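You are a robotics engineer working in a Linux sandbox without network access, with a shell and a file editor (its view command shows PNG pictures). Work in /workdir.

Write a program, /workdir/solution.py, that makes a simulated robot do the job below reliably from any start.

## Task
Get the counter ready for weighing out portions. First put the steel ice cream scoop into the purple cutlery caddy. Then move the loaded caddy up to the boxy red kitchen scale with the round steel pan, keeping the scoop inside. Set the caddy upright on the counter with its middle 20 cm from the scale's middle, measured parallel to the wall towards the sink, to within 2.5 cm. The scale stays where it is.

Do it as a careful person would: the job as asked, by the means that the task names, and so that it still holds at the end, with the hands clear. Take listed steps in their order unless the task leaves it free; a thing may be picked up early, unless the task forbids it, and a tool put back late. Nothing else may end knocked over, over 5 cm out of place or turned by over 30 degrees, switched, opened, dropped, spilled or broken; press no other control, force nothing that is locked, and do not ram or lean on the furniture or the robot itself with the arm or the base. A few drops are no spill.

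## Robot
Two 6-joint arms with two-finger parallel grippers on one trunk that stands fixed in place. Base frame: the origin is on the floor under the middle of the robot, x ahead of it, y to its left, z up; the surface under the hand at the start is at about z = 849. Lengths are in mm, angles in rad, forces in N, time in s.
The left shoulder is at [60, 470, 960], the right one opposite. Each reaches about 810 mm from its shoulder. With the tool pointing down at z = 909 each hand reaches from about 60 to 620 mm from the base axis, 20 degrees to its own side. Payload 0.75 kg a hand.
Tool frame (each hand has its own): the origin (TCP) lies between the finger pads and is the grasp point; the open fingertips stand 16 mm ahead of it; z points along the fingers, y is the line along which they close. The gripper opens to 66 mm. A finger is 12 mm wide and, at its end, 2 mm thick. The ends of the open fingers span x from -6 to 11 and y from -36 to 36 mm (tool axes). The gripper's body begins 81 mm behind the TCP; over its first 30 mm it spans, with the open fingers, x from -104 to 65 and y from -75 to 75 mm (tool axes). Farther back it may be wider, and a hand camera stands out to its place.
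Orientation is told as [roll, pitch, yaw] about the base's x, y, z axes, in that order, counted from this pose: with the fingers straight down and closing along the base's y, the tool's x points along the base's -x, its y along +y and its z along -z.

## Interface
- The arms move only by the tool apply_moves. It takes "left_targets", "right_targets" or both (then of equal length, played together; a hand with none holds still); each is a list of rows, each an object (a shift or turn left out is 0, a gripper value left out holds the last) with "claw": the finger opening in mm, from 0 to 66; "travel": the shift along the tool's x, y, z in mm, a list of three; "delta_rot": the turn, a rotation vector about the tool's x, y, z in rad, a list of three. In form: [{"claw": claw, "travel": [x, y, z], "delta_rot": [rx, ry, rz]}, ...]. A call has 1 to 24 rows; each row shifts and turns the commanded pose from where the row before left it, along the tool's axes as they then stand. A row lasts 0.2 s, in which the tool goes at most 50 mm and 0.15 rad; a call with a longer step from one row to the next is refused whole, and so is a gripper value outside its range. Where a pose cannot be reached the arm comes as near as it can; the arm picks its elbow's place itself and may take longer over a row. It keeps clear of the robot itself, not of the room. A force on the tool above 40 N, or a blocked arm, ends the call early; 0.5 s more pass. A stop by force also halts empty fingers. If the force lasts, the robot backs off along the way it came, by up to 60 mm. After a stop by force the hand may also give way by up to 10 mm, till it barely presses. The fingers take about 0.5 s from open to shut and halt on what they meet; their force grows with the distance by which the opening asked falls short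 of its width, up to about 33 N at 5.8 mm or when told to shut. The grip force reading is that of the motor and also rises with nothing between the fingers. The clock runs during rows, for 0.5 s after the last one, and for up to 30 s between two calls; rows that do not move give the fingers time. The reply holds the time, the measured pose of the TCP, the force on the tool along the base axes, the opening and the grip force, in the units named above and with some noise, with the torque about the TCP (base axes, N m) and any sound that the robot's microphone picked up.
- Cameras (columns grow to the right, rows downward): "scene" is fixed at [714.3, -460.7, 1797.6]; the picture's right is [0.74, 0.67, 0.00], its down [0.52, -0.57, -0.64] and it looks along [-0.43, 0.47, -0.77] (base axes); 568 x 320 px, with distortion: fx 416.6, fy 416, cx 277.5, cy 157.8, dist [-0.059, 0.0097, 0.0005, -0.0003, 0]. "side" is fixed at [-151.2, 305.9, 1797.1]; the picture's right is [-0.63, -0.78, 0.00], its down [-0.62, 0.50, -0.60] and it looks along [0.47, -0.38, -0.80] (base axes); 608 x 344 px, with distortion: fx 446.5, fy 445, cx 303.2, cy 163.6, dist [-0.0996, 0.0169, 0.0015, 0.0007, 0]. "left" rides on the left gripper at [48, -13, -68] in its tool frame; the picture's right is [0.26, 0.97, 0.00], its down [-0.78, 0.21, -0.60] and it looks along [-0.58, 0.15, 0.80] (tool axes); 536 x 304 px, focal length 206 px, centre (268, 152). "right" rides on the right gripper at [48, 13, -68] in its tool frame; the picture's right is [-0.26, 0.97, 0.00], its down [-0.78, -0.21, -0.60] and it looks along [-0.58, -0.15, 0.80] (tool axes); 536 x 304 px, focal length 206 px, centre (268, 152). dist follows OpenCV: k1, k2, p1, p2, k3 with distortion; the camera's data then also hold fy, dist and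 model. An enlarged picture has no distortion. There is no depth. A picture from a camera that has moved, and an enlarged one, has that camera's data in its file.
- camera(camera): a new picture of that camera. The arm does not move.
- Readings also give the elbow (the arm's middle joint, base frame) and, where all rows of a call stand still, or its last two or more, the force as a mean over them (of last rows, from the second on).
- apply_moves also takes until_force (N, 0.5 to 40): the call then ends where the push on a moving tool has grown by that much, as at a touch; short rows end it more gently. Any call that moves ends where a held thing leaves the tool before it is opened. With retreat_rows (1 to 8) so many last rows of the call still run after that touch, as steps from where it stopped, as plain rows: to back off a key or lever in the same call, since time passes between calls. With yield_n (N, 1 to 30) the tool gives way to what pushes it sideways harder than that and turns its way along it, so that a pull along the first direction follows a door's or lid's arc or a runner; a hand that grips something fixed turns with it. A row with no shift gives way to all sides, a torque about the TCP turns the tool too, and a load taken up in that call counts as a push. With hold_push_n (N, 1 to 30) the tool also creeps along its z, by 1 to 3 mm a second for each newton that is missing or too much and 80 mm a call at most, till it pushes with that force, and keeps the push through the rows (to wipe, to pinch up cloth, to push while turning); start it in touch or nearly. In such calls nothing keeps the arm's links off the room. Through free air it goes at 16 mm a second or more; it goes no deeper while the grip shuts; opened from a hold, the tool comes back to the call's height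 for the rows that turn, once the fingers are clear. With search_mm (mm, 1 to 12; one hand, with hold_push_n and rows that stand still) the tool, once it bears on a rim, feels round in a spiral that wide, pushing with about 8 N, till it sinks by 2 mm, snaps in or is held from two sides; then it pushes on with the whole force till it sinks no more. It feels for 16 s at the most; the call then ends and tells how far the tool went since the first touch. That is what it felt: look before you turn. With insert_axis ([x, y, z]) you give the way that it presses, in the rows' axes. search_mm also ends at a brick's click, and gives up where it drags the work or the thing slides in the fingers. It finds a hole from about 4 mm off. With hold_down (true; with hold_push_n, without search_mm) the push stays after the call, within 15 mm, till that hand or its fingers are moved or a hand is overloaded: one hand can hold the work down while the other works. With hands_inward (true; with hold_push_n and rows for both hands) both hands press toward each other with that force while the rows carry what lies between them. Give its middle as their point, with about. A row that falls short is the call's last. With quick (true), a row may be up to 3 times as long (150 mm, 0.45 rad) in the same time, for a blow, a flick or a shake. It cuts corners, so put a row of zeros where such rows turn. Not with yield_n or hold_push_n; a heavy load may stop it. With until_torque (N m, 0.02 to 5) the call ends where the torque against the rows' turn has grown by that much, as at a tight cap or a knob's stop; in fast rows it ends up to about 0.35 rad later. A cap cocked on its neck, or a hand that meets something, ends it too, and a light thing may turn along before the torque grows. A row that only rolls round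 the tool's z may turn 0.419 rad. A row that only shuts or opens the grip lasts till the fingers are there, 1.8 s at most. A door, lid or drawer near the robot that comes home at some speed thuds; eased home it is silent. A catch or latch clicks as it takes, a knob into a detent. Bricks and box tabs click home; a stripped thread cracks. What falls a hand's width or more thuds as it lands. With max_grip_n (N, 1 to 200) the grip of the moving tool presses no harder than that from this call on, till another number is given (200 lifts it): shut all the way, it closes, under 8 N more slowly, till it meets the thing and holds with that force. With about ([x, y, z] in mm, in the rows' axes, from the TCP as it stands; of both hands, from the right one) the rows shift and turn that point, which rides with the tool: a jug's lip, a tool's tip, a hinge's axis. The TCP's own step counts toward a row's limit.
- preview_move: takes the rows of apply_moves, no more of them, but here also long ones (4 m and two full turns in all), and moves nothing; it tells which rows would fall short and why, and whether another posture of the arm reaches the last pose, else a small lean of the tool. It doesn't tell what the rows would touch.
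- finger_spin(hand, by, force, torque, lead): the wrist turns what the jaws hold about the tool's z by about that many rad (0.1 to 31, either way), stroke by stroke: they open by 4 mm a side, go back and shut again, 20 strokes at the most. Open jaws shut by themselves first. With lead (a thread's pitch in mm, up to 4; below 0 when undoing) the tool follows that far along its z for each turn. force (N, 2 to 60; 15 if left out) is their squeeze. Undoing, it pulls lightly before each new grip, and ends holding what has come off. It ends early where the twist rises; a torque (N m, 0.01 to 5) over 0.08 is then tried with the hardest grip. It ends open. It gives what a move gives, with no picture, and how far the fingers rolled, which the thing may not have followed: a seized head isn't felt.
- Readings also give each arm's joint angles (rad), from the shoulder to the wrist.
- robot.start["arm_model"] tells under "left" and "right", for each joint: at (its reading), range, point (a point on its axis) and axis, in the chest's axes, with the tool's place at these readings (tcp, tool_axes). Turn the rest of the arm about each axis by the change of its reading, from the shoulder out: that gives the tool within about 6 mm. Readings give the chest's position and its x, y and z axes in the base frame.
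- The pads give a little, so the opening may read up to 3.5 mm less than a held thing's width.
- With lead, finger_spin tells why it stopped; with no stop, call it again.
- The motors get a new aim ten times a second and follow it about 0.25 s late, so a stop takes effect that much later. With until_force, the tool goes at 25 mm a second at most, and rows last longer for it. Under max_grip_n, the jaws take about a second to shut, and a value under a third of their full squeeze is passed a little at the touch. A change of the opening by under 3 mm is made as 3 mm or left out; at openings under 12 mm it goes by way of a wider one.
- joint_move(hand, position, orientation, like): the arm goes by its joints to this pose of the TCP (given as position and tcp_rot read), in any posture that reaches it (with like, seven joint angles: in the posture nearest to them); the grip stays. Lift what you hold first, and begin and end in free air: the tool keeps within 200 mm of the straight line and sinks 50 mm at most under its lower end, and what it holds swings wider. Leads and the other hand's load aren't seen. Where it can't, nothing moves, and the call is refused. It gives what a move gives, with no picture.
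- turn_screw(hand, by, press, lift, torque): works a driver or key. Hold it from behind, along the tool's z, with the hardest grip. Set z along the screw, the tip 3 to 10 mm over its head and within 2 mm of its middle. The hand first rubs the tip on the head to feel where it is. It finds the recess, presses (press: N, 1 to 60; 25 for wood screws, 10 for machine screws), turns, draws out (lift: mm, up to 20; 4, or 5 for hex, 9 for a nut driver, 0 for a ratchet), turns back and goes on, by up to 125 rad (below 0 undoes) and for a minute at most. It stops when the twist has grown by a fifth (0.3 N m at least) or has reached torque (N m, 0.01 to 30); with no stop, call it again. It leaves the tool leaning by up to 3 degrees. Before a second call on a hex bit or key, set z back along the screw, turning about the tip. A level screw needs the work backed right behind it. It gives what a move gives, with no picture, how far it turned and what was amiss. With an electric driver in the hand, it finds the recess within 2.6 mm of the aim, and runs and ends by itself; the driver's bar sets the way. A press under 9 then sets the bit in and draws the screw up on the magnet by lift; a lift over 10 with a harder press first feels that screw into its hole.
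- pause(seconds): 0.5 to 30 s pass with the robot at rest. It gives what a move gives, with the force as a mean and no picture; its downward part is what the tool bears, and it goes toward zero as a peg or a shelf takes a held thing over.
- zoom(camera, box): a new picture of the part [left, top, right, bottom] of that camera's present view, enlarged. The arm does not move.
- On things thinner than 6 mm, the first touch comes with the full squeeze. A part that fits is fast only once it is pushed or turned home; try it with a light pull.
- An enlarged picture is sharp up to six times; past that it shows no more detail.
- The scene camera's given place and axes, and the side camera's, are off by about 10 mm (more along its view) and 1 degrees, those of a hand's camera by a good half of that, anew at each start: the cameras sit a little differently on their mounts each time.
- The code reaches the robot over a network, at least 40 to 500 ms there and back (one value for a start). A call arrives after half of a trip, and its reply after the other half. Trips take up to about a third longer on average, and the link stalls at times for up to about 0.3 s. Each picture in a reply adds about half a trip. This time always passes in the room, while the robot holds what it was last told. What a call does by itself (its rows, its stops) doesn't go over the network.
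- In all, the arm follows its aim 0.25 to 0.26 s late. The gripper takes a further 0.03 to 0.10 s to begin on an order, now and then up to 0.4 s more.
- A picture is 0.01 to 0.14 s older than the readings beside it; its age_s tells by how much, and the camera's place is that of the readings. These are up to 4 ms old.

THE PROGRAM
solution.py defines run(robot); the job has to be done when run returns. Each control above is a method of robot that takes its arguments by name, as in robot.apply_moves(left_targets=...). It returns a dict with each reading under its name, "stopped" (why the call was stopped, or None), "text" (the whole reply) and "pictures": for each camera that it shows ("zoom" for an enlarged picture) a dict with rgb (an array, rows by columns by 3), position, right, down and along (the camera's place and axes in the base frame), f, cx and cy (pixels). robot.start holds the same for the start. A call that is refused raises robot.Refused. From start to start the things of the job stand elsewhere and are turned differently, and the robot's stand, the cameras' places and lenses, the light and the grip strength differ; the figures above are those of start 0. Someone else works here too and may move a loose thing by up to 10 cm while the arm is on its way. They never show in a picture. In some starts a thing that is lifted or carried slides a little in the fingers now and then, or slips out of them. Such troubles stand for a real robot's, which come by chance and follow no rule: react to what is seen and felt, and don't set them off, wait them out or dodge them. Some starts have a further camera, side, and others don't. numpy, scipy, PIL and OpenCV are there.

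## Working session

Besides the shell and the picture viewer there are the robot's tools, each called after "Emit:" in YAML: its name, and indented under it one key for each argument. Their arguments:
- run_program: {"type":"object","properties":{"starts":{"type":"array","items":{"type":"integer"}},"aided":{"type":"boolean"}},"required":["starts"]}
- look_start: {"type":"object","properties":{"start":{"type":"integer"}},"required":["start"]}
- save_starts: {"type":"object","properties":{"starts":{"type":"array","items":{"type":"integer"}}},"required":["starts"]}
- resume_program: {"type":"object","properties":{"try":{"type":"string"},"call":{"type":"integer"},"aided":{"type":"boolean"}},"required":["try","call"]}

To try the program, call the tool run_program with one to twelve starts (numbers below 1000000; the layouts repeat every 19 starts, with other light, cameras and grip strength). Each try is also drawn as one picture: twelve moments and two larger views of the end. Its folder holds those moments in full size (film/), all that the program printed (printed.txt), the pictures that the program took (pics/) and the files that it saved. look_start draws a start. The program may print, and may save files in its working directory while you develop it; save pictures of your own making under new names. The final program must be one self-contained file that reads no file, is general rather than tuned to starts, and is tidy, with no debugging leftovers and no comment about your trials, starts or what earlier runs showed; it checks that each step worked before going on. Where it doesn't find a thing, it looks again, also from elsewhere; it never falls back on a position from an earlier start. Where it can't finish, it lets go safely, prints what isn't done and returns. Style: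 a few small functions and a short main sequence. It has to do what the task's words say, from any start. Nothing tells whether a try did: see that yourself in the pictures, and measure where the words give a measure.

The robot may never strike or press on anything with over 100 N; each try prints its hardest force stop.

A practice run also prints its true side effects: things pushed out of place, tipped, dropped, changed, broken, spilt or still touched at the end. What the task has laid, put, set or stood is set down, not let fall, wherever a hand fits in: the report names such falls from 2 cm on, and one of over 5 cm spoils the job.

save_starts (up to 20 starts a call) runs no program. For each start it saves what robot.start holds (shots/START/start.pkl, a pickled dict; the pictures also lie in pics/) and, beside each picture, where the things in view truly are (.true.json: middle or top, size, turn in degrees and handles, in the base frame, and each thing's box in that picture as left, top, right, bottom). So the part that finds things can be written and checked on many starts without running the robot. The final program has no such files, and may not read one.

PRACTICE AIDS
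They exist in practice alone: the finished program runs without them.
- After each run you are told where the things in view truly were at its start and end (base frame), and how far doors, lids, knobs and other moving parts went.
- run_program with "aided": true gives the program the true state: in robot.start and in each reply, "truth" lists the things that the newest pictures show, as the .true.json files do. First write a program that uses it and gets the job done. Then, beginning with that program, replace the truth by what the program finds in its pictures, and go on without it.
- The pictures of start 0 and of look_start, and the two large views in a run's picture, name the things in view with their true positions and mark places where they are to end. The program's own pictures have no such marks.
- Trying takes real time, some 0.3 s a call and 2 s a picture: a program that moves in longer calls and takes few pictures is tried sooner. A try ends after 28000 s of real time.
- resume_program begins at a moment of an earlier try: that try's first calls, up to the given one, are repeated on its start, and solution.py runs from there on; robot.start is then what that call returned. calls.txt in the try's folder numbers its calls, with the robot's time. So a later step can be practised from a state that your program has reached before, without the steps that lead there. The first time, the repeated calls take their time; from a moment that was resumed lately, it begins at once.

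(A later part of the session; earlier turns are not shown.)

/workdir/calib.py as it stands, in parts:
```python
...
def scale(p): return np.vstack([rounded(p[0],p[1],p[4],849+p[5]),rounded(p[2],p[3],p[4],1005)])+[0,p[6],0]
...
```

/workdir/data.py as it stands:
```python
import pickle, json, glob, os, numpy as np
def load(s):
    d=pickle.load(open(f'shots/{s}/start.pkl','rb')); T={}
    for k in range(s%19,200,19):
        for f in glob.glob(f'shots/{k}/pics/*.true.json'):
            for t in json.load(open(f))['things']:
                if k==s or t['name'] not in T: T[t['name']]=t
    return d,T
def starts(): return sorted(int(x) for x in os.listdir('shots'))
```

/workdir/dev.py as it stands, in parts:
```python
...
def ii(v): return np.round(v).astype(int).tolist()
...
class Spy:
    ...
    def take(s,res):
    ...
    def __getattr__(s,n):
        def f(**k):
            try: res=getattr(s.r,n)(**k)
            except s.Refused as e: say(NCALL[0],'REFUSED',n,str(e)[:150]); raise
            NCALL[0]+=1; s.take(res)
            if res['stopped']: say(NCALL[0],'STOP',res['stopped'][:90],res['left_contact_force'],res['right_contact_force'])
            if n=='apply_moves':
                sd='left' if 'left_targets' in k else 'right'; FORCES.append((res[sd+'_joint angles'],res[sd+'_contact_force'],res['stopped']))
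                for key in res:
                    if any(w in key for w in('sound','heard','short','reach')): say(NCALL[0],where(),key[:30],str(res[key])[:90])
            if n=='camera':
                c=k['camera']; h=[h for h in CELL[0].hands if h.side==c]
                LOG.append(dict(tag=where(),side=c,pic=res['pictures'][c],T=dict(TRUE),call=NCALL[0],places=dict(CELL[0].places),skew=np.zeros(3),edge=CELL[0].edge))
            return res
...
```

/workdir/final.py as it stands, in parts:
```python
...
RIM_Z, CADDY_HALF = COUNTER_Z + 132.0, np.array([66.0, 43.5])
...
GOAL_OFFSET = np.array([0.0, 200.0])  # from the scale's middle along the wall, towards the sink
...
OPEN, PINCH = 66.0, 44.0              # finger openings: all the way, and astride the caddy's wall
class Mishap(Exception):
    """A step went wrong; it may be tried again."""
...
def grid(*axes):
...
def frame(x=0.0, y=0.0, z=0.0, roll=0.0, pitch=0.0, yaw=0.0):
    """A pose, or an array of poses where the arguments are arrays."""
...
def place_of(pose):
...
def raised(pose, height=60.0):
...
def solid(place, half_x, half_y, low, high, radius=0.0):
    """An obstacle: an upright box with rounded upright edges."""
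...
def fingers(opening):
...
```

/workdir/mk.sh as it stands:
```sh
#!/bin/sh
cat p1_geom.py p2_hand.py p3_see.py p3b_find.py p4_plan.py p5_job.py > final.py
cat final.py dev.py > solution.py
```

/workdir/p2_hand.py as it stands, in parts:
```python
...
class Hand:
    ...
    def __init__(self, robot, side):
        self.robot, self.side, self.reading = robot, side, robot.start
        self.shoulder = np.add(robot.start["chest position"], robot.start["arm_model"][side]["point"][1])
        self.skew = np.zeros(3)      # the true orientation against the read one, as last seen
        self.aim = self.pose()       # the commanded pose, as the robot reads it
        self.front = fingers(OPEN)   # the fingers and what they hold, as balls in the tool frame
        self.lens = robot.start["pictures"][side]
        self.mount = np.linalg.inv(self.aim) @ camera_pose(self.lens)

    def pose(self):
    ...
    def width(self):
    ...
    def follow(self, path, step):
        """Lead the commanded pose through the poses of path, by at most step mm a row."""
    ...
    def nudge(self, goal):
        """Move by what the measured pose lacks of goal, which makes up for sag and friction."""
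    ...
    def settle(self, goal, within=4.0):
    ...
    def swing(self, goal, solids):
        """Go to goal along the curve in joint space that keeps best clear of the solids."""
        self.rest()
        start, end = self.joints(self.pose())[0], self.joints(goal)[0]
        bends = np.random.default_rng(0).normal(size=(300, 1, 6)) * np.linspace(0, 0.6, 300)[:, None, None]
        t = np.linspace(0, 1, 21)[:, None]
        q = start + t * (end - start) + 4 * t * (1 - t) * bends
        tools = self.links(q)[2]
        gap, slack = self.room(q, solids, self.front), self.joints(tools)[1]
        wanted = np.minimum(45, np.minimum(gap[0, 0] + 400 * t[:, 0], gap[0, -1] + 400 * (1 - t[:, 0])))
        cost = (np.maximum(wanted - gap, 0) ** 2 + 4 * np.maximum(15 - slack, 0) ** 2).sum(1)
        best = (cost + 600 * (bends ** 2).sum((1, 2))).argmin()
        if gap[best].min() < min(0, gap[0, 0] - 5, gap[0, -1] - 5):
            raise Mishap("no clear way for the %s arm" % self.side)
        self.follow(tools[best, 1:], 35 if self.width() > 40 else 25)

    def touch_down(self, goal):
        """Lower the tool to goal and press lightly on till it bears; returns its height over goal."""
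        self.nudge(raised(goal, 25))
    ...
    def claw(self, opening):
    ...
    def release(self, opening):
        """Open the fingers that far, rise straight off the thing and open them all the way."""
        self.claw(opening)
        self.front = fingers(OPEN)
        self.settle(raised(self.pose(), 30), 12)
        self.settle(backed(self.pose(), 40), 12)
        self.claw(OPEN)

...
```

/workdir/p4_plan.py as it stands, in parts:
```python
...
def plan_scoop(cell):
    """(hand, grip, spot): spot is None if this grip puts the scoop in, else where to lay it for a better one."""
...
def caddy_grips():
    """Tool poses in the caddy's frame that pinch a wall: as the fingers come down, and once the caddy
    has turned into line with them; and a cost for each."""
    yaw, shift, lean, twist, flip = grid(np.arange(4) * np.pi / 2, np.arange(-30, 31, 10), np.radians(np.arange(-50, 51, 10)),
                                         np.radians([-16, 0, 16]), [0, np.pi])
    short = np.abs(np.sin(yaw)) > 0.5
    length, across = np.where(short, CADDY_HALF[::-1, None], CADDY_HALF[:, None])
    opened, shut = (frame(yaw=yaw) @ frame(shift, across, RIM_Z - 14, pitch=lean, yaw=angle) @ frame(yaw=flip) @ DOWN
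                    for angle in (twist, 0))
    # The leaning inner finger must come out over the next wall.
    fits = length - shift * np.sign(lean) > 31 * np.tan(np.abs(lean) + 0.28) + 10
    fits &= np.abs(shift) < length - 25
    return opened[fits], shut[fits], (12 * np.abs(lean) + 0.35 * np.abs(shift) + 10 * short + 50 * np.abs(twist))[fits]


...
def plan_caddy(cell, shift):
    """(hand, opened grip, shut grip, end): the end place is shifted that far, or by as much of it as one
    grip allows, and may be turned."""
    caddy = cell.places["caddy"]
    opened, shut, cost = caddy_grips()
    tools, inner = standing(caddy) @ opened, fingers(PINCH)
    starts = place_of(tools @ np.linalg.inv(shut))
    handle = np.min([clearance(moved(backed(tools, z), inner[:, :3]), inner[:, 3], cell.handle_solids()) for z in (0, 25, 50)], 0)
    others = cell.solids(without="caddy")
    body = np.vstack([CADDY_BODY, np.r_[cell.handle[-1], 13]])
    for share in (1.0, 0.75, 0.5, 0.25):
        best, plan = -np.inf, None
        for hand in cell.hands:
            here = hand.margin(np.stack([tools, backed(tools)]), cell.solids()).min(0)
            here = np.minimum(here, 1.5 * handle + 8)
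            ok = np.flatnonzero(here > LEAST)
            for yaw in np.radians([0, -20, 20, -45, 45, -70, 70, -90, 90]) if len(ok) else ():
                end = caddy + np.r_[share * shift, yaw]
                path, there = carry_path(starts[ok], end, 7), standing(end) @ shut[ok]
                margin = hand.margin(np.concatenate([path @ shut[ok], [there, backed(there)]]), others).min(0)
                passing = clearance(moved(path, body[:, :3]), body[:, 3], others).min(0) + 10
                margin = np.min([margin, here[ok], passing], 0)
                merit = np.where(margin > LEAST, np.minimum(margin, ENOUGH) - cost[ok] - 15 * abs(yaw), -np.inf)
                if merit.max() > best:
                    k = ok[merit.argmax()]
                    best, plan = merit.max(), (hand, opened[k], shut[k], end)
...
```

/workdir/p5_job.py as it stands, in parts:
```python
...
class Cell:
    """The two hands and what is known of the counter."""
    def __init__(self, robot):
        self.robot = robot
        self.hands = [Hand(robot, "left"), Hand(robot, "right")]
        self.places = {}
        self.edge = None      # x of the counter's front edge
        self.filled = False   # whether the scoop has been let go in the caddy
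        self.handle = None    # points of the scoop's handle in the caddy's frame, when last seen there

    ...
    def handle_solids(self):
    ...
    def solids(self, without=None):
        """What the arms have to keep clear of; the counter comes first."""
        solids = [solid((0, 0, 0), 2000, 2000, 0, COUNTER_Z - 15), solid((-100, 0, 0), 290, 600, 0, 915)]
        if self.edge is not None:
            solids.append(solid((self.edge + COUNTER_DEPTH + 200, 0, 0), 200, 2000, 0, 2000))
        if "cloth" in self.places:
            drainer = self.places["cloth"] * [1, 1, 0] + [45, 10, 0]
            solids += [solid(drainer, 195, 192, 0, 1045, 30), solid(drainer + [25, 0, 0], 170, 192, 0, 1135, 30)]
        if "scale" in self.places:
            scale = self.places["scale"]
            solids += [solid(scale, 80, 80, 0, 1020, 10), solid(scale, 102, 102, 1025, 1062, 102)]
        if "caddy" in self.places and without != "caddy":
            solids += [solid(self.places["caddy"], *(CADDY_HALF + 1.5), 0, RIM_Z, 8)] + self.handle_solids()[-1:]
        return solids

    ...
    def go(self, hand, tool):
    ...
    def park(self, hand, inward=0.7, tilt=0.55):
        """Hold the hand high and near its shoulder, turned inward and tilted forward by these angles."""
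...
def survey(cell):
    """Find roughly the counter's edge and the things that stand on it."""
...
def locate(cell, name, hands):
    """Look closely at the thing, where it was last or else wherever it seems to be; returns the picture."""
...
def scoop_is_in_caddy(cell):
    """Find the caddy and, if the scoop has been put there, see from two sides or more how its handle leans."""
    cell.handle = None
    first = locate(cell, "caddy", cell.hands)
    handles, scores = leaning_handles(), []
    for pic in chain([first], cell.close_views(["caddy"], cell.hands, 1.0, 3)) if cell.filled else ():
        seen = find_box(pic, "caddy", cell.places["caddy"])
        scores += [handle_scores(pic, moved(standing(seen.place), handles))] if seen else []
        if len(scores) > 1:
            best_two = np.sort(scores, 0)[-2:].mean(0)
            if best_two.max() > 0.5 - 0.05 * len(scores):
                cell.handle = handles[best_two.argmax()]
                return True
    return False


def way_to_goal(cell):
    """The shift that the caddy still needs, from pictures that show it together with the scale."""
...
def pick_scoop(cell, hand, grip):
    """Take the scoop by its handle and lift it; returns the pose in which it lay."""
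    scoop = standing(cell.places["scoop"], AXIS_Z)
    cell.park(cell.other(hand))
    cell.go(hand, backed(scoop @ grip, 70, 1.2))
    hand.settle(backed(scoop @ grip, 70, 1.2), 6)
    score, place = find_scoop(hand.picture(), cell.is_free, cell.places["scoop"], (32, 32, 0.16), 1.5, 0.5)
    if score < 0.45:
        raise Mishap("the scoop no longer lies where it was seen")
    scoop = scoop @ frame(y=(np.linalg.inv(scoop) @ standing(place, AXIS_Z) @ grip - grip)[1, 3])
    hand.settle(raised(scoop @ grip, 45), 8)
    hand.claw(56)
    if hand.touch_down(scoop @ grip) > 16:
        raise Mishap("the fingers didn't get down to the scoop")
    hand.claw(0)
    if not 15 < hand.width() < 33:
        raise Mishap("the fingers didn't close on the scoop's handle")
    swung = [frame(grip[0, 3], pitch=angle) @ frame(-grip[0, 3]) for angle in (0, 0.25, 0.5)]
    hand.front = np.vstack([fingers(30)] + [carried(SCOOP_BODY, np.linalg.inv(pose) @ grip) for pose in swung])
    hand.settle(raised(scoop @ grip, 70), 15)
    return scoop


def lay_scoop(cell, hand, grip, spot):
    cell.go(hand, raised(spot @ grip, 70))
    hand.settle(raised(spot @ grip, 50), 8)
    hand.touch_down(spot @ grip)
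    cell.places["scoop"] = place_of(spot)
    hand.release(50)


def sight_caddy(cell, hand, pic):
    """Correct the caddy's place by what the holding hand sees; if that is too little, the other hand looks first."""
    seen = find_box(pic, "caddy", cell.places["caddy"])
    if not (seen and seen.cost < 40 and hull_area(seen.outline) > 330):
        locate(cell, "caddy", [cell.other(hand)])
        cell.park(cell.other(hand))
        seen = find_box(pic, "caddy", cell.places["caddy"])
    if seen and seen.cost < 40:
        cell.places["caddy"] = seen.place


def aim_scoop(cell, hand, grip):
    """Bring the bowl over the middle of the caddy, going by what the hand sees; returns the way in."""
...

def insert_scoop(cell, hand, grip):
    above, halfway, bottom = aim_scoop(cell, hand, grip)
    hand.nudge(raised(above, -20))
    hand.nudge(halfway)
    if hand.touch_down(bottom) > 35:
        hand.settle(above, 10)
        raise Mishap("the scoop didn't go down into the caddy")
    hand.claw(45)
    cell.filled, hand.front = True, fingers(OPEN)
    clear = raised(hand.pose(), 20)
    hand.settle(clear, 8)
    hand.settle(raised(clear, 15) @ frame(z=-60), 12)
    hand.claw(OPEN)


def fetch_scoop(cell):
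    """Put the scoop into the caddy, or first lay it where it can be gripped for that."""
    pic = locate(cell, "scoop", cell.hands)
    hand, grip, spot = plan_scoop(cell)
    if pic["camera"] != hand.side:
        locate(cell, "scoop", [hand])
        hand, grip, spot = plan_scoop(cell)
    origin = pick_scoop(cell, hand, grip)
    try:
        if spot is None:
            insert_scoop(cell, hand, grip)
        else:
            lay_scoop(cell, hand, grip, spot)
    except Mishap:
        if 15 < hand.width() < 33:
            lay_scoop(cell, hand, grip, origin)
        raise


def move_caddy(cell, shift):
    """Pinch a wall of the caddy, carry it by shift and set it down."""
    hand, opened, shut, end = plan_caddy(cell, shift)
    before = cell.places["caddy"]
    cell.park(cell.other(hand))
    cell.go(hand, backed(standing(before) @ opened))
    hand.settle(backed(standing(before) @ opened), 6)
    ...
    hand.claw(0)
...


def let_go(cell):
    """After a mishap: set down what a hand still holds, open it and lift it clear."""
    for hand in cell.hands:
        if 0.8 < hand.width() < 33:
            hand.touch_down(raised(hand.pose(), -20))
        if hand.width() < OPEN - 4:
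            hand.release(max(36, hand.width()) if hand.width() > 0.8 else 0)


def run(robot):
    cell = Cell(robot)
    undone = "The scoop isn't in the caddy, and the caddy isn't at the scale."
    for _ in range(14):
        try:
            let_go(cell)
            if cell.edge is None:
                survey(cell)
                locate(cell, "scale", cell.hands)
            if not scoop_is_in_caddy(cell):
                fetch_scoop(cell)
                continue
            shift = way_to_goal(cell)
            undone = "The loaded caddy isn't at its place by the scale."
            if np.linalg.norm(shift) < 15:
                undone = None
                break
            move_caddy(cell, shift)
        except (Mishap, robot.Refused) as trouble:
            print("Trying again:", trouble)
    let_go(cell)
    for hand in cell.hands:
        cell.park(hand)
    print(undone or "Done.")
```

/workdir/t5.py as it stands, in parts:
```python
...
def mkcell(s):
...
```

```bash
cd /workdir; grep -l "reach" runs/01[02]*/log.txt; grep -h "reach\|STOP\|REFUSED" runs/012*/log.txt | cut -c1-150 | head -20; python - <<'E'
s=open('p4_plan.py').read()
s=s.replace('''    yaw, shift, lean, twist, flip = grid(np.arange(4) * np.pi / 2, np.arange(-30, 31, 10), np.radians(np.arange(-50, 51, 10)),
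                                         np.radians([-16, 0, 16]), [0, np.pi])
''','''    yaw, shift, depth, lean, twist, flip = grid(np.arange(4) * np.pi / 2, np.arange(-30, 31, 10), [14, 24],
                                                np.radians(np.arange(-50, 51, 10)), np.radians([-16, 0, 16]), [0, np.pi])
''').replace("frame(shift, across, RIM_Z - 14, pitch=lean, yaw=angle)","frame(shift, across, RIM_Z - depth, pitch=lean, yaw=angle)")
s=s.replace("> 31 * np.tan(np.abs(lean) + 0.28) + 10","> (depth + 17) * np.tan(np.abs(lean) + 0.28) + 10")
s=s.replace('''    return opened[fits], shut[fits], (12 * np.abs(lean) + 0.35 * np.abs(shift) + 10 * short + 50 * np.abs(twist))[fits]
''','''    cost = 12 * np.abs(lean) + 0.35 * np.abs(shift) + 10 * short + 50 * np.abs(twist) - 0.9 * depth
    return opened[fits], shut[fits], cost[fits]
''')
open('p4_plan.py','w').write(s)

s=open('p2_hand.py').read()
s=s.replace('''        self.front = fingers(OPEN)   # the fingers and what they hold, as balls in the tool frame
''','''        self.front = fingers(OPEN)   # the fingers and what they hold, as balls in the tool frame
        self.origin = None           # while it holds the scoop: the pose in which it picked it up
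''')
s=s.replace('''        self.follow(tools[best, 1:], 35 if self.width() > 40 else 25)
''','''        self.follow(tools[best, 1:], 35 if self.width() > 40 else 25)
        if np.linalg.norm((self.pose() - goal)[:3, 3]) > 90:
            raise Mishap("the %s arm fell short of its goal" % self.side)
''')
s=s.replace('''        self.claw(opening)
        self.front = fingers(OPEN)
''','''        self.claw(opening)
        self.front, self.origin = fingers(OPEN), None
''')
open('p2_hand.py','w').write(s)

s=open('p5_job.py').read()
s=s.replace('''    """Take the scoop by its handle and lift it; returns the pose in which it lay."""''','''    """Take the scoop by its handle and lift it."""''')
s=s.replace('''    hand.settle(raised(scoop @ grip, 70), 15)
    return scoop
''','''    hand.origin = scoop @ grip
    hand.settle(raised(hand.origin, 70), 15)
''')
i=s.index('def lay_scoop'); j=s.index('def sight_caddy')
s=s[:i]+'''def lay_scoop(cell, hand, tool):
    cell.go(hand, raised(tool, 70))
    hand.settle(raised(tool, 50), 8)
    hand.touch_down(tool)
    hand.release(50)


'''+s[j:]
i=s.index('def insert_scoop'); j=s.index('def move_caddy')
s=s[:i]+'''def insert_scoop(cell, hand, grip):
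    """Lower the scoop till its bowl stands on the caddy's floor, and let go."""
    above, halfway, bottom = aim_scoop(cell, hand, grip)
    try:
        hand.nudge(raised(above, -20))
        hand.nudge(halfway)
        if hand.touch_down(bottom) > 35:
            raise Mishap("the scoop didn't go down into the caddy")
    except Mishap:
        hand.settle(above, 10)
        raise
    hand.claw(45)
    cell.filled, hand.front, hand.origin = True, fingers(OPEN), None
    clear = raised(hand.pose(), 20)
    hand.settle(clear, 8)
    hand.settle(raised(clear, 15) @ frame(z=-60), 12)
    hand.claw(OPEN)


def fetch_scoop(cell):
    """Put the scoop into the caddy, or first lay it where it can be gripped for that."""
    try:
        pic = locate(cell, "scoop", cell.hands)
    except Mishap:
        cell.filled = True
        raise
    cell.filled = False
    hand, grip, spot = plan_scoop(cell)
    if pic["camera"] != hand.side:
        locate(cell, "scoop", [hand])
        hand, grip, spot = plan_scoop(cell)
    pick_scoop(cell, hand, grip)
    if spot is None:
        insert_scoop(cell, hand, grip)
    else:
        lay_scoop(cell, hand, spot @ grip)
        cell.places["scoop"] = place_of(spot)


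'''+s[j:]
s=s.replace("self.filled = False   # whether the scoop has been let go in the caddy","self.filled = False   # whether the scoop may be in the caddy: let go there, or not on the counter")
s=s.replace('''    """Find the caddy and, if the scoop has been put there, see from two sides or more how its handle leans."""''','''    """Find the caddy and, if the scoop may be in it, see from two sides or more how its handle leans."""''')
i=s.index('def let_go')
s=s[:i]+'''def let_go(cell):
    """After a mishap: put down what a hand still holds, open it and lift it clear."""
    for hand in cell.hands:
        if hand.width() > 8 and hand.origin is not None:
            lay_scoop(cell, hand, hand.origin)
        elif 0.8 < hand.width() < 8:
            hand.touch_down(raised(hand.pose(), -20))
        if hand.width() < OPEN - 4:
            hand.release(max(36, hand.width() + 6) if hand.width() > 0.8 else 0)


def run(robot):
    cell = Cell(robot)
    undone = "The scoop isn't in the caddy, and the caddy isn't at the scale."
    for _ in range(14):
        try:
            let_go(cell)
            if cell.edge is None:
                survey(cell)
                locate(cell, "scale", cell.hands)
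            if not scoop_is_in_caddy(cell):
                fetch_scoop(cell)
                continue
            undone = "The loaded caddy isn't at its place by the scale."
            shift = way_to_goal(cell)
            if np.linalg.norm(shift) < 15:
                undone = None
                break
            move_caddy(cell, shift)
        except (Mishap, robot.Refused) as trouble:
            print("Trying again:", trouble)
    with suppress(Mishap, robot.Refused):
        let_go(cell)
        for hand in cell.hands:
            cell.park(hand)
    print(undone or "Done.")
'''
s=s.replace('''            solids += [solid(self.places["caddy"], *(CADDY_HALF + 1.5), 0, RIM_Z, 8)] + self.handle_solids()[-1:]
''','''            top = RIM_Z + 45 * (self.filled and self.handle is None)
            solids += [solid(self.places["caddy"], *(CADDY_HALF + 1.5), 0, top, 8)] + self.handle_solids()[-1:]
''')
open('p5_job.py','w').write(s)
E
./mk.sh; python t5.py; time python t19.py 12 0 2 3 7
```

```text
128 STOP stopped in row 3 (right hand): the held thing left the tool; the commanded pose is now the [1.7,-1.7,1.4] [-4.7,-3.5,-2.9]
0 l [0.34, 0.0, -0.94] None 1.3 in 27 [0.33 0.18] pick [36.]
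1 l [-0.64, 0.0, -0.77] [418, 109] 1.3 then l [0.64, 0.0, -0.77] True in 27 [-0.33  0.18] pick [40.]
2 l [0.0, 0.17, -0.98] [498, 226] 1.1 then l [0.64, 0.0, -0.77] True in 27 [-0.33  0.18] pick [40.]
3 r [0.5, 0.0, -0.87] None 1.3 in 23 [-0.33  0.18] pick [31.]
4 l [-0.64, 0.0, -0.77] [458, 98] 0.6 then r [0.64, 0.0, -0.77] True in 27 [-0.33  0.18] pick [40.]
5 l [-0.26, 0.0, -0.97] [458, 131] 0.7 then r [0.64, 0.0, -0.77] True in 27 [-0.33  0.18] pick [40.]
6 l [-0.5, 0.0, -0.87] [378, 182] 0.9 then l [0.34, 0.0, -0.94] True in 25 [0.33 0.18] pick [43.]
7 l [0.0, 0.0, -1.0] [468, 197] 0.9 then l [0.64, 0.0, -0.77] True in 27 [-0.33  0.18] pick [40.]
8 l [0.0, 0.17, -0.98] [428, 143] 0.6 then r [0.64, 0.0, -0.77] True in 27 [-0.33  0.18] pick [40.]
9 l [0.5, 0.0, -0.87] None 1.7 in 24 [0.33 0.18] pick [42.]
10 l [-0.64, 0.0, -0.77] [328, 178] 1.3 then l [0.34, 0.0, -0.94] True in 25 [0.33 0.18] pick [40.]
11 l [0.34, 0.16, -0.93] None 1.2 in 26 [0.33 0.18] pick [26.]
12 l [0.5, 0.0, -0.87] None 1.2 in 24 [-0.33  0.18] pick [53.]
13 l [-0.64, 0.0, -0.77] [378, 145] 1.1 then r [0.5, 0.0, -0.87] True in 29 [0.33 0.18] pick [41.]
14 l [0.5, 0.0, -0.87] None 1.0 in 16 [-0.33  0.18] pick [40.]
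15 l [-0.64, 0.0, -0.77] [408, 119] 1.2 then r [0.5, 0.0, -0.87] True in 27 [0.33 0.18] pick [39.]
16 l [-0.26, 0.0, -0.97] [458, 147] 1.0 then l [0.64, 0.0, -0.77] True in 27 [-0.33  0.18] pick [40.]
17 l [0.5, 0.0, -0.87] None 1.1 in 22 [-0.33  0.18] pick [53.]
18 l [0.0, 0.0, -1.0] [438, 214] 0.8 then l [0.64, 0.0, -0.77] True in 27 [-0.33  0.18] pick [40.]
0 r r r r r r r r r r r r r r
2 r FAIL rt FAIL r FAIL r rt r r FAIL FAIL r r
3 r r rt r r FAIL r r r rt r r r r
7 r r r rFAIL r r r r r r r r r r
real	0m26.480s
user	0m25.361s
sys	0m1.311s
```

```bash
cd /workdir; python - <<'E'
s=open('p4_plan.py').read()
s=s.replace('''    """(hand, opened grip, shut grip, end): the end place is shifted that far, or by as much of it as one
    grip allows, and may be turned."""''','''    """(hand, opened grip, shut grip, end): the end place is shifted that far, or by as much of it as one
    grip allows, or else drawn nearer for a better grip; and it may be turned."""''')
s=s.replace("    for share in (1.0, 0.75, 0.5, 0.25):\n","    for way in (shift, 0.75 * shift, 0.5 * shift, 0.25 * shift, [-90, 0], [-50, 30]):\n").replace("np.r_[share * shift, yaw]","np.r_[way, yaw]")
open('p4_plan.py','w').write(s)
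E
./mk.sh; time python t19.py 12 2 3 7 2 3 7
```

```text
2 r r rt r rt ltr ltr rt r r ltrt r r rt
3 r rt r r r r r r r r rt rt r r
7 r r r r r r r r r r r r r r
2 rt r rt ltr r r r ltr r r rt r rt r
3 r r r r rt r r r r r r rt r rt
7 r r r r r r r r r r r r r r
real	0m23.950s
user	0m22.997s
sys	0m1.148s
```

```bash
cd /workdir; cat > t24.py <<'E'
from t5 import *
for s in range(19):
    c=mkcell(s); p=c.places; print(s,'caddy',ii(p['caddy']*[1,1,57.3]),'goal',ii(p['scale'][:2]+GOAL_OFFSET),'scoop',ii(p['scoop']*[1,1,57.3]),'edge',c.edge)
E
python t24.py
```

```text
0 caddy [336, 29, 0] goal [420, -184] scoop [374, 267, 11] edge 258
1 caddy [525, -41, 0] goal [467, -225] scoop [494, 235, -148] edge 258
2 caddy [555, -14, 0] goal [572, -377] scoop [566, 213, -79] edge 308
3 caddy [556, -76, 0] goal [517, -214] scoop [307, 122, 117] edge 258
4 caddy [598, -142, 0] goal [542, -242] scoop [619, 123, 145] edge 358
5 caddy [533, -169, 0] goal [645, -137] scoop [481, 103, 134] edge 358
6 caddy [552, 62, 0] goal [471, -133] scoop [413, 169, 83] edge 308
7 caddy [428, -43, 0] goal [621, -139] scoop [481, 211, 112] edge 308
8 caddy [551, -187, 0] goal [572, -286] scoop [575, 197, -117] edge 358
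9 caddy [309, -53, 0] goal [491, -320] scoop [399, 144, -11] edge 258
10 caddy [348, -92, 0] goal [536, -308] scoop [539, 79, -179] edge 258
11 caddy [419, -120, 0] goal [639, -150] scoop [497, 236, -39] edge 308
12 caddy [432, -76, 0] goal [533, -311] scoop [552, 139, -43] edge 358
13 caddy [416, -155, 0] goal [558, -199] scoop [519, 23, 130] edge 308
14 caddy [487, -181, 0] goal [592, -129] scoop [516, 155, -30] edge 308
15 caddy [464, -151, 0] goal [455, -343] scoop [596, 120, 125] edge 308
16 caddy [457, -33, 0] goal [572, -377] scoop [474, 124, -164] edge 358
17 caddy [501, -160, 0] goal [424, -187] scoop [421, 21, -86] edge 308
18 caddy [453, -26, 0] goal [537, -109] scoop [451, 206, 113] edge 308
```

```bash
cd /workdir; python - <<'E'
s=open('dev.py').read()
s=s.replace("            NCALL[0]+=1; s.take(res)\n","            NCALL[0]+=1; s.take(res)\n            if NCALL[0]>520: raise RuntimeError('dev cap')\n")
open('dev.py','w').write(s)
E
./mk.sh; python -c "import solution"
```

```text
(no output)
```

Emit:
run_program:
  starts: [6,8,9,10,11,12]
  aided: true

```text
start 6: the program ran to its end; ended at 821 s after 450 calls; force stops 0; side effects: none; picture: runs/013_start6/film.png
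truly, at the start (base frame, mm): ice cream scoop middle [413.0, 169.0, 862.0], turned 83.0 degrees; purple cutlery caddy middle [552.0, 62.0, 915.0], turned 0.0 degrees; scale pan middle [471.0, -333.0, 1047.0], slid to -0.0 (shut -2.0, open 16.0); dial scale middle [471.0, -337.0, 934.0], turned 0.0 degrees
truly, at the end (base frame, mm): ice cream scoop middle [477.0, -135.0, 924.0], turned -34.0 degrees; purple cutlery caddy middle [477.0, -138.0, 915.0], turned -9.0 degrees; tiled counter top [590.0, -550.0, 850.0], turned 0.0 degrees; scale pan middle [471.0, -333.0, 1047.0], slid to -0.0 (shut -2.0, open 16.0); dial scale middle [471.0, -337.0, 934.0], turned 0.0 degrees; drainer cover middle [589.0, 528.0, 1071.0], turned to -0.0 degrees (shut 0.0, open 112.0); blue dish cloth middle [639.0, 518.0, 1112.0], its own corners [[509.0, 378.0, 1038.0], [795.0, 378.0, 1127.0], [795.0, 655.0, 1125.0], [510.0, 654.0, 1042.0]], 86% lying open
truly, parts that move: scale pan slides from -2 (shut) to 16 (open) mm: -0 at the start, -0 to -0 on the way, -0 at the end; drainer cover turns from 0 (shut) to 112 (open) degrees: -0 at the start, -0 to -0 on the way, -0 at the end; hot water pot lid turns from 0 (shut) to 80 (open) degrees: -0 at the start, -0 to -0 on the way, -0 at the end; hot water pump plate slides from 0 (shut) to 22 (open) mm: -0 at the start, -0 to -0 on the way, -0 at the end; scale needle turns from 0 (shut) to 350 (open) degrees: 0 at the start, 0 to 0 on the way, 0 at the end

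start 8: the program ran to its end; ended at 235 s after 154 calls; force stops 0; side effects: none; picture: runs/013_start8/film.png
truly, at the start (base frame, mm): ice cream scoop middle [575.0, 197.0, 862.0], turned -117.0 degrees; purple cutlery caddy middle [551.0, -187.0, 915.0], turned 0.0 degrees; drainer cover middle [639.0, 528.0, 1071.0], turned to -0.0 degrees (shut 0.0, open 112.0); blue dish cloth middle [689.0, 518.0, 1112.0], its own corners [[559.0, 378.0, 1038.0], [845.0, 378.0, 1127.0], [845.0, 655.0, 1125.0], [560.0, 654.0, 1042.0]], 86% lying open; scale pan middle [572.0, -486.0, 1047.0], slid to -0.0 (shut -2.0, open 16.0)
truly, at the end (base frame, mm): ice cream scoop middle [567.0, -273.0, 927.0], turned -15.0 degrees; purple cutlery caddy middle [569.0, -286.0, 915.0], turned 1.0 degrees; scale pan middle [572.0, -486.0, 1047.0], slid to -0.0 (shut -2.0, open 16.0); dial scale middle [572.0, -490.0, 934.0], turned 0.0 degrees; drainer cover middle [639.0, 528.0, 1071.0], turned to -0.0 degrees (shut 0.0, open 112.0)
truly, parts that move: drainer cover turns from 0 (shut) to 112 (open) degrees: -0 at the start, -0 to -0 on the way, -0 at the end; scale pan slides from -2 (shut) to 16 (open) mm: -0 at the start, -0 to -0 on the way, -0 at the end; scale needle turns from 0 (shut) to 350 (open) degrees: 0 at the start, 0 to 0 on the way, 0 at the end

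start 9: the program ran to its end; ended at 265 s after 143 calls; force stops 0; side effects: none; picture: runs/013_start9/film.png
truly, at the start (base frame, mm): ice cream scoop middle [399.0, 144.0, 862.0], turned -11.0 degrees; purple cutlery caddy middle [309.0, -53.0, 915.0], turned 0.0 degrees; drainer cover middle [539.0, 528.0, 1071.0], turned to -0.0 degrees (shut 0.0, open 112.0); blue dish cloth middle [589.0, 518.0, 1112.0], its own corners [[459.0, 378.0, 1038.0], [745.0, 378.0, 1127.0], [745.0, 655.0, 1125.0], [460.0, 654.0, 1042.0]], 86% lying open; covered dish drainer middle [638.0, 528.0, 990.0], turned 0.0 degrees
truly, at the end (base frame, mm): ice cream scoop middle [494.0, -311.0, 924.0], turned -149.0 degrees; purple cutlery caddy middle [492.0, -315.0, 915.0], turned 3.0 degrees; scale pan middle [491.0, -520.0, 1047.0], slid to -0.0 (shut -2.0, open 16.0); drainer cover middle [539.0, 528.0, 1071.0], turned to -0.0 degrees (shut 0.0, open 112.0); blue dish cloth middle [589.0, 518.0, 1112.0], its own corners [[459.0, 378.0, 1038.0], [745.0, 378.0, 1127.0], [745.0, 655.0, 1125.0], [460.0, 654.0, 1042.0]], 86% lying open; dial scale middle [491.0, -524.0, 934.0], turned 0.0 degrees
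truly, parts that move: drainer cover turns from 0 (shut) to 112 (open) degrees: -0 at the start, -0 to -0 on the way, -0 at the end; scale pan slides from -2 (shut) to 16 (open) mm: -0 at the start, -0 to -0 on the way, -0 at the end; hot water pot lid turns from 0 (shut) to 80 (open) degrees: -0 at the start, -0 to -0 on the way, -0 at the end; hot water pump plate slides from 0 (shut) to 22 (open) mm: -0 at the start, -0 to -0 on the way, -0 at the end; hot water pot switch turns from -10 (shut) to 10 (open) degrees: -10 at the start, -10 to -10 on the way, -10 at the end; scale needle turns from 0 (shut) to 350 (open) degrees: 0 at the start, 0 to 0 on the way, 0 at the end

start 10: the program ran to its end; ended at 269 s after 170 calls; force stops 0; side effects: none; picture: runs/013_start10/film.png
truly, at the start (base frame, mm): ice cream scoop middle [539.0, 79.0, 862.0], turned -179.0 degrees; purple cutlery caddy middle [348.0, -92.0, 915.0], turned 0.0 degrees; drainer cover middle [539.0, 478.0, 1071.0], turned to -0.0 degrees (shut 0.0, open 112.0); blue dish cloth middle [589.0, 468.0, 1112.0], its own corners [[459.0, 328.0, 1038.0], [745.0, 328.0, 1127.0], [745.0, 605.0, 1125.0], [460.0, 604.0, 1042.0]], 86% lying open; scale pan middle [536.0, -508.0, 1047.0], slid to -0.0 (shut -2.0, open 16.0); dial scale middle [536.0, -512.0, 934.0], turned 0.0 degrees; covered dish drainer middle [638.0, 478.0, 990.0], turned 0.0 degrees
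truly, at the end (base frame, mm): ice cream scoop middle [538.0, -300.0, 926.0], turned 162.0 degrees; purple cutlery caddy middle [536.0, -304.0, 915.0], turned -1.0 degrees; drainer cover middle [539.0, 478.0, 1071.0], turned to -0.0 degrees (shut 0.0, open 112.0); scale pan middle [536.0, -508.0, 1047.0], slid to -0.0 (shut -2.0, open 16.0); blue dish cloth middle [589.0, 468.0, 1112.0], its own corners [[459.0, 328.0, 1038.0], [745.0, 328.0, 1127.0], [745.0, 605.0, 1125.0], [460.0, 604.0, 1042.0]], 86% lying open; dial scale middle [536.0, -512.0, 934.0], turned 0.0 degrees
truly, parts that move: drainer cover turns from 0 (shut) to 112 (open) degrees: -0 at the start, -0 to -0 on the way, -0 at the end; scale pan slides from -2 (shut) to 16 (open) mm: -0 at the start, -0 to -0 on the way, -0 at the end

start 11: the program ran to its end; ended at 262 s after 140 calls; force stops 0; side effects: none; picture: runs/013_start11/film.png
truly, at the start (base frame, mm): ice cream scoop middle [497.0, 236.0, 862.0], turned -39.0 degrees; purple cutlery caddy middle [419.0, -120.0, 915.0], turned 0.0 degrees; tiled counter top [590.0, -550.0, 850.0], turned 0.0 degrees; drainer cover middle [589.0, 528.0, 1071.0], turned to -0.0 degrees (shut 0.0, open 112.0); blue dish cloth middle [639.0, 518.0, 1112.0], its own corners [[509.0, 378.0, 1038.0], [795.0, 378.0, 1127.0], [795.0, 655.0, 1125.0], [510.0, 654.0, 1042.0]], 86% lying open; scale pan middle [639.0, -350.0, 1047.0], slid to -0.0 (shut -2.0, open 16.0); dial scale middle [639.0, -354.0, 934.0], turned 0.0 degrees
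truly, at the end (base frame, mm): ice cream scoop middle [683.0, -158.0, 939.0], turned 158.0 degrees; purple cutlery caddy middle [639.0, -156.0, 915.0], turned 21.0 degrees; tiled counter top [590.0, -550.0, 850.0], turned 0.0 degrees; drainer cover middle [589.0, 528.0, 1071.0], turned to -0.0 degrees (shut 0.0, open 112.0); scale pan middle [639.0, -350.0, 1047.0], slid to -0.0 (shut -2.0, open 16.0); blue dish cloth middle [639.0, 518.0, 1112.0], its own corners [[509.0, 378.0, 1038.0], [795.0, 378.0, 1127.0], [795.0, 655.0, 1125.0], [510.0, 654.0, 1042.0]], 86% lying open
truly, parts that move: drainer cover turns from 0 (shut) to 112 (open) degrees: -0 at the start, -0 to -0 on the way, -0 at the end; scale pan slides from -2 (shut) to 16 (open) mm: -0 at the start, -0 to -0 on the way, -0 at the end

start 12: the program ran to its end; ended at 218 s after 148 calls; force stops 0; side effects: none; picture: runs/013_start12/film.png
truly, at the start (base frame, mm): ice cream scoop middle [552.0, 139.0, 862.0], turned -43.0 degrees; purple cutlery caddy middle [432.0, -76.0, 915.0], turned 0.0 degrees; tiled counter top [640.0, -550.0, 850.0], turned 0.0 degrees; scale pan middle [533.0, -511.0, 1047.0], slid to -0.0 (shut -2.0, open 16.0)
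truly, at the end (base frame, mm): ice cream scoop middle [537.0, -307.0, 924.0], turned -22.0 degrees; purple cutlery caddy middle [537.0, -312.0, 915.0], turned 2.0 degrees; tiled counter top [640.0, -550.0, 850.0], turned 0.0 degrees; scale pan middle [533.0, -511.0, 1047.0], slid to -0.0 (shut -2.0, open 16.0); dial scale middle [533.0, -515.0, 934.0], turned 0.0 degrees; drainer cover middle [639.0, 528.0, 1071.0], turned to -0.0 degrees (shut 0.0, open 112.0)
truly, parts that move: scale pan slides from -2 (shut) to 16 (open) mm: -0 at the start, -0 to -0 on the way, -0 at the end; drainer cover turns from 0 (shut) to 112 (open) degrees: -0 at the start, -0 to -0 on the way, -0 at the end; scale needle turns from 0 (shut) to 350 (open) degrees: 0 at the start, 0 to 0 on the way, 0 at the end
```

```bash
cd /workdir; grep -E "PRINT|plan|in caddy|pair|STOP|touch|claw 0" runs/013_start6/log.txt | cut -c1-170; for s in 8 9 10 11 12; do echo == $s; grep -E "PRINT|plan|in caddy|STOP|aim_scoop|look caddy left caddy" runs/013_start$s/log.txt | cut -c1-150; done
```

```text
plan left [-20,0,6] [-0.64,0,-0.77] x [1,0,-1] [[380,0.2],[220.4,1]]
38 PRINT Trying again: the scoop no longer lies where it was seen
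plan left [-20,0,7] [-0.5,-0.15,-0.85] x [-1,0,0] [[380,0.2],[222.4,1]]
54 pick_scoop touch 8
55 pick_scoop l claw 0 w26.3 [471,176,876] lag-2 S[464,197,862] y94 t10 C[554,61,915] y0 t0
64 lay_scoop touch 8
plan left [-62,0,6] [0.64,0,-0.77] x [-1,0,-1] None
90 pick_scoop touch -6
91 pick_scoop l claw 0 w26.1 [353,160,862] lag-2 S[378,225,862] y77 t1 C[554,61,915] y0 t0
114 insert_scoop touch 3
126 in caddy True [-57,33,1010] ('herr',[-4,2,20],'S[537,67,929] y-30 t132 C[548,64,915] y1 t0')
137 way_to_goal right pair [-75,-198] c23 ('true',[-77,-197])
plan left [-20,44,967] [0.48,0.14,-0.87] x [1,0,0] twisted [-37,-99,-20]
154 move_caddy l claw 0 w8.9 [522,107,969] lag-5 S[535,68,928] y-25 t132 C[542,61,915] y0 t0
154 PRINT Trying again: the fingers didn't close on the caddy's wall
164 in caddy True [-63,31,1011] ('herr',[-6,4,30],'S[542,64,924] y-26 t135 C[542,61,915] y0 t0')
172 way_to_goal right pair [-69,-192] c23 ('true',[-71,-194])
plan left [-20,44,967] [0.48,0.14,-0.87] x [1,0,0] twisted [-34,-96,-20]
193 move_caddy l claw 0 w7.5 [520,104,968] lag-8 S[541,62,924] y-24 t132 C[541,58,915] y1 t0
203 move_caddy touch 9
217 in caddy True [-56,32,1003] ('herr',[-4,-7,22],'S[498,-37,924] y-41 t132 C[497,-41,915] y-15 t0')
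228 way_to_goal right pair [-25,-90] c16 ('true',[-26,-92])
plan right [-66,0,957] [0,0.34,-0.94] x [0,-1,0]  [-25,-90,0]
240 move_caddy r claw 0 w2.1 [430,-33,956] lag-6 S[496,-36,924] y-40 t132 C[495,-39,915] y-15 t0
252 move_caddy touch -0
263 in caddy True [-53,31,995] ('herr',[-1,-8,15],'S[473,-126,924] y-39 t132 C[472,-129,915] y-14 t0')
269 way_to_goal right pair [0,-1] c19 ('true',[-1,-4])
275 way_to_goal right pair [11,-28] c61 ('true',[-1,-4])
plan right [-66,-10,957] [0,0,-1] x [0,-1,0]  [6,-14,0]
285 move_caddy r claw 0 w2.1 [400,-131,956] lag-3 S[470,-125,925] y-38 t133 C[469,-128,916] y-14 t1
296 move_caddy touch -1
306 in caddy True [-53,31,995] ('herr',[-6,-9,14],'S[476,-139,924] y-37 t132 C[475,-143,915] y-11 t0')
309 way_to_goal right pair [-3,13] c18 ('true',[-4,10])
318 way_to_goal right pair [33,-8] c61 ('true',[-4,10])
plan right [-66,-10,957] [0,0.17,-0.98] x [0,-1,0]  [15,2,0]
329 move_caddy r claw 0 w2.0 [405,-147,959] lag-3 S[474,-138,924] y-36 t132 C[473,-142,915] y-11 t0
339 move_caddy touch 2
350 in caddy True [-53,31,995] ('herr',[-4,-9,14],'S[490,-134,924] y-36 t132 C[489,-137,915] y-11 t0')
356 way_to_goal right pair [-17,7] c19 ('true',[-18,4])
plan right [-66,-10,957] [0,0,-1] x [0,-1,0]  [-17,7,0]
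371 move_caddy r claw 0 w2.1 [419,-143,957] lag-4 S[488,-133,924] y-36 t132 C[487,-137,915] y-11 t0
383 move_caddy touch 0
393 in caddy True [-53,31,995] ('herr',[-4,-9,14],'S[470,-123,924] y-35 t132 C[469,-126,915] y-10 t0')
399 way_to_goal right pair [2,-4] c19 ('true',[2,-7])
405 way_to_goal right pair [16,-23] c49 ('true',[2,-7])
plan right [-66,-10,957] [0,0,-1] x [0,-1,0]  [9,-14,0]
415 move_caddy r claw 0 w2.1 [400,-133,955] lag-3 S[468,-123,924] y-35 t132 C[467,-126,915] y-10 t0
426 move_caddy touch -2
436 in caddy True [-56,32,1003] ('herr',[-9,-5,22],'S[477,-135,924] y-34 t132 C[477,-138,915] y-9 t0')
439 way_to_goal right pair [-5,8] c19 ('true',[-6,5])
448 way_to_goal right pair [11,-25] c67 ('true',[-6,5])
450 PRINT Done.
== 8
plan left [-20,0,6] [0,0.17,-0.98] x [-1,0,0] [[432,0.2],[147.6,1]]
plan right [-62,0,6] [0.64,0,-0.77] x [-1,0,-1] None
plan right [-62,0,10] [0.64,-0.13,-0.75] x [-1,0,-1] None
80 aim_scoop right held 0.64 swing -1 ('bowl-caddy',[-18,11])
80 aim_scoop right caddy (('e',[-6,-4,1]),'sh0.64 c9')
86 aim_scoop right held 0.64 swing -2 ('bowl-caddy',[-10,4])
86 aim_scoop right caddy (('e',[-8,-1,1]),'sh0.72 c8')
105 in caddy True [-59,39,1000] ('herr',[-6,4,12],'S[545,-172,928] y-15 t134 C[546,-187,915] y1 t0')
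plan right [-66,-10,957] [0,0,-1] x [0,-1,0]  [26,-101,0]
146 in caddy True [-56,38,992] ('herr',[1,11,6],'S[567,-273,927] y-15 t135 C[569,-286,915] y1 t0')
154 PRINT Done.
== 9
plan left [-62,0,6] [0.5,0,-0.87] x [-1,0,0] None
33 PRINT Trying again: the fingers didn't close on the scoop's handle
41 look caddy left caddy (('e',[0,4,0]),'sh0.98 c7')
plan left [-62,0,6] [0.5,0,-0.87] x [-1,0,0] None
65 aim_scoop left held 0.66 swing 0 ('bowl-caddy',[-3,2])
65 aim_scoop left caddy (('e',[5,3,2]),'sh0.38 c7')
80 look caddy left caddy (('e',[2,6,2]),'sh0.98 c8')
80 look caddy left caddy (('e',[2,6,2]),'sh0.98 c8')
85 in caddy True [47,33,988] ('herr',[-4,10,2],'S[312,-48,924] y-151 t49 C[309,-52,915] y1 t0')
plan right [-66,0,957] [-0,-0.17,-0.98] x [0,-1,0]  [181,-264,0]
132 in caddy True [62,25,985] ('herr',[-1,-7,-1],'S[494,-311,924] y-149 t48 C[492,-315,915] y3 t0')
143 PRINT Done.
== 10
plan left [-20,0,6] [-0.64,0,-0.77] x [1,0,-1] [[328,-0.2],[184.5,1]]
23 PRINT Trying again: the scoop no longer lies where it was seen
plan left [-20,0,4] [-0.5,0,-0.87] x [-1,0,0] [[388,0.9],[123.8,0.3]]
plan left [-62,0,6] [0.5,0,-0.87] x [-1,0,0] None
89 aim_scoop left held 0.64 swing -1 ('bowl-caddy',[0,5])
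89 aim_scoop left caddy (('e',[-4,12,0]),'sh0.32 c9')
111 in caddy True [60,20,990] ('herr',[5,-2,0],'S[358,-67,926] y176 t53 C[356,-84,915] y2 t0')
plan right [-66,0,957] [-0,-0.17,-0.98] x [0,-1,0]  [177,-223,0]
162 in caddy True [58,-12,987] ('herr',[-23,-15,-1],'S[538,-300,926] y162 t55 C[536,-304,915] y-1 t0')
170 PRINT Done.
== 11
plan left [-62,0,6] [0.34,0,-0.94] x [-1,0,0] None
43 aim_scoop left held 0.55 swing 8 ('bowl-caddy',[-3,-1])
43 aim_scoop left caddy (('e',[17,-12,5]),'sh0.19 c7')
50 aim_scoop left held 0.76 swing 12 ('bowl-caddy',[22,-14])
50 aim_scoop left caddy (('e',[4,-16,4]),'sh0.69 c6')
55 aim_scoop left held 0.72 swing 5 ('bowl-caddy',[-8,5])
55 aim_scoop left caddy (('e',[-10,-19,5]),'sh0.59 c20')
62 aim_scoop left held 0.72 swing 5 ('bowl-caddy',[-9,-7])
62 aim_scoop left caddy (('e',[1,-17,4]),'sh0.44 c7')
82 in caddy True [65,-33,1023] ('herr',[-4,-5,1],'S[463,-141,941] y138 t73 C[420,-121,915] y1 t0')
plan right [0,44,967] [0.64,0,-0.77] x [1,0,1]  [215,-27,20]
132 in caddy True [-58,-12,987] ('herr',[-131,-21,-30],'S[683,-158,939] y158 t70 C[639,-156,915] y21 t0')
140 PRINT Done.
== 12
plan left [-62,0,6] [0.5,0,-0.87] x [-1,0,0] None
24 PRINT Trying again: the scoop no longer lies where it was seen
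plan left [-62,0,6] [0.5,0,-0.87] x [-1,0,0] None
57 aim_scoop left held 0.70 swing -3 ('bowl-caddy',[-6,-2])
57 aim_scoop left caddy (('e',[-8,0,2]),'sh0.55 c4')
87 in caddy True [-64,32,997] ('herr',[-9,-1,14],'S[428,-69,925] y-21 t131 C[429,-75,915] y2 t0')
plan right [-66,-10,957] [0,0,-1] x [0,-1,0]  [106,-235,0]
137 in caddy True [-60,31,990] ('herr',[-4,-1,8],'S[537,-307,924] y-22 t131 C[537,-312,915] y2 t0')
148 PRINT Done.
```

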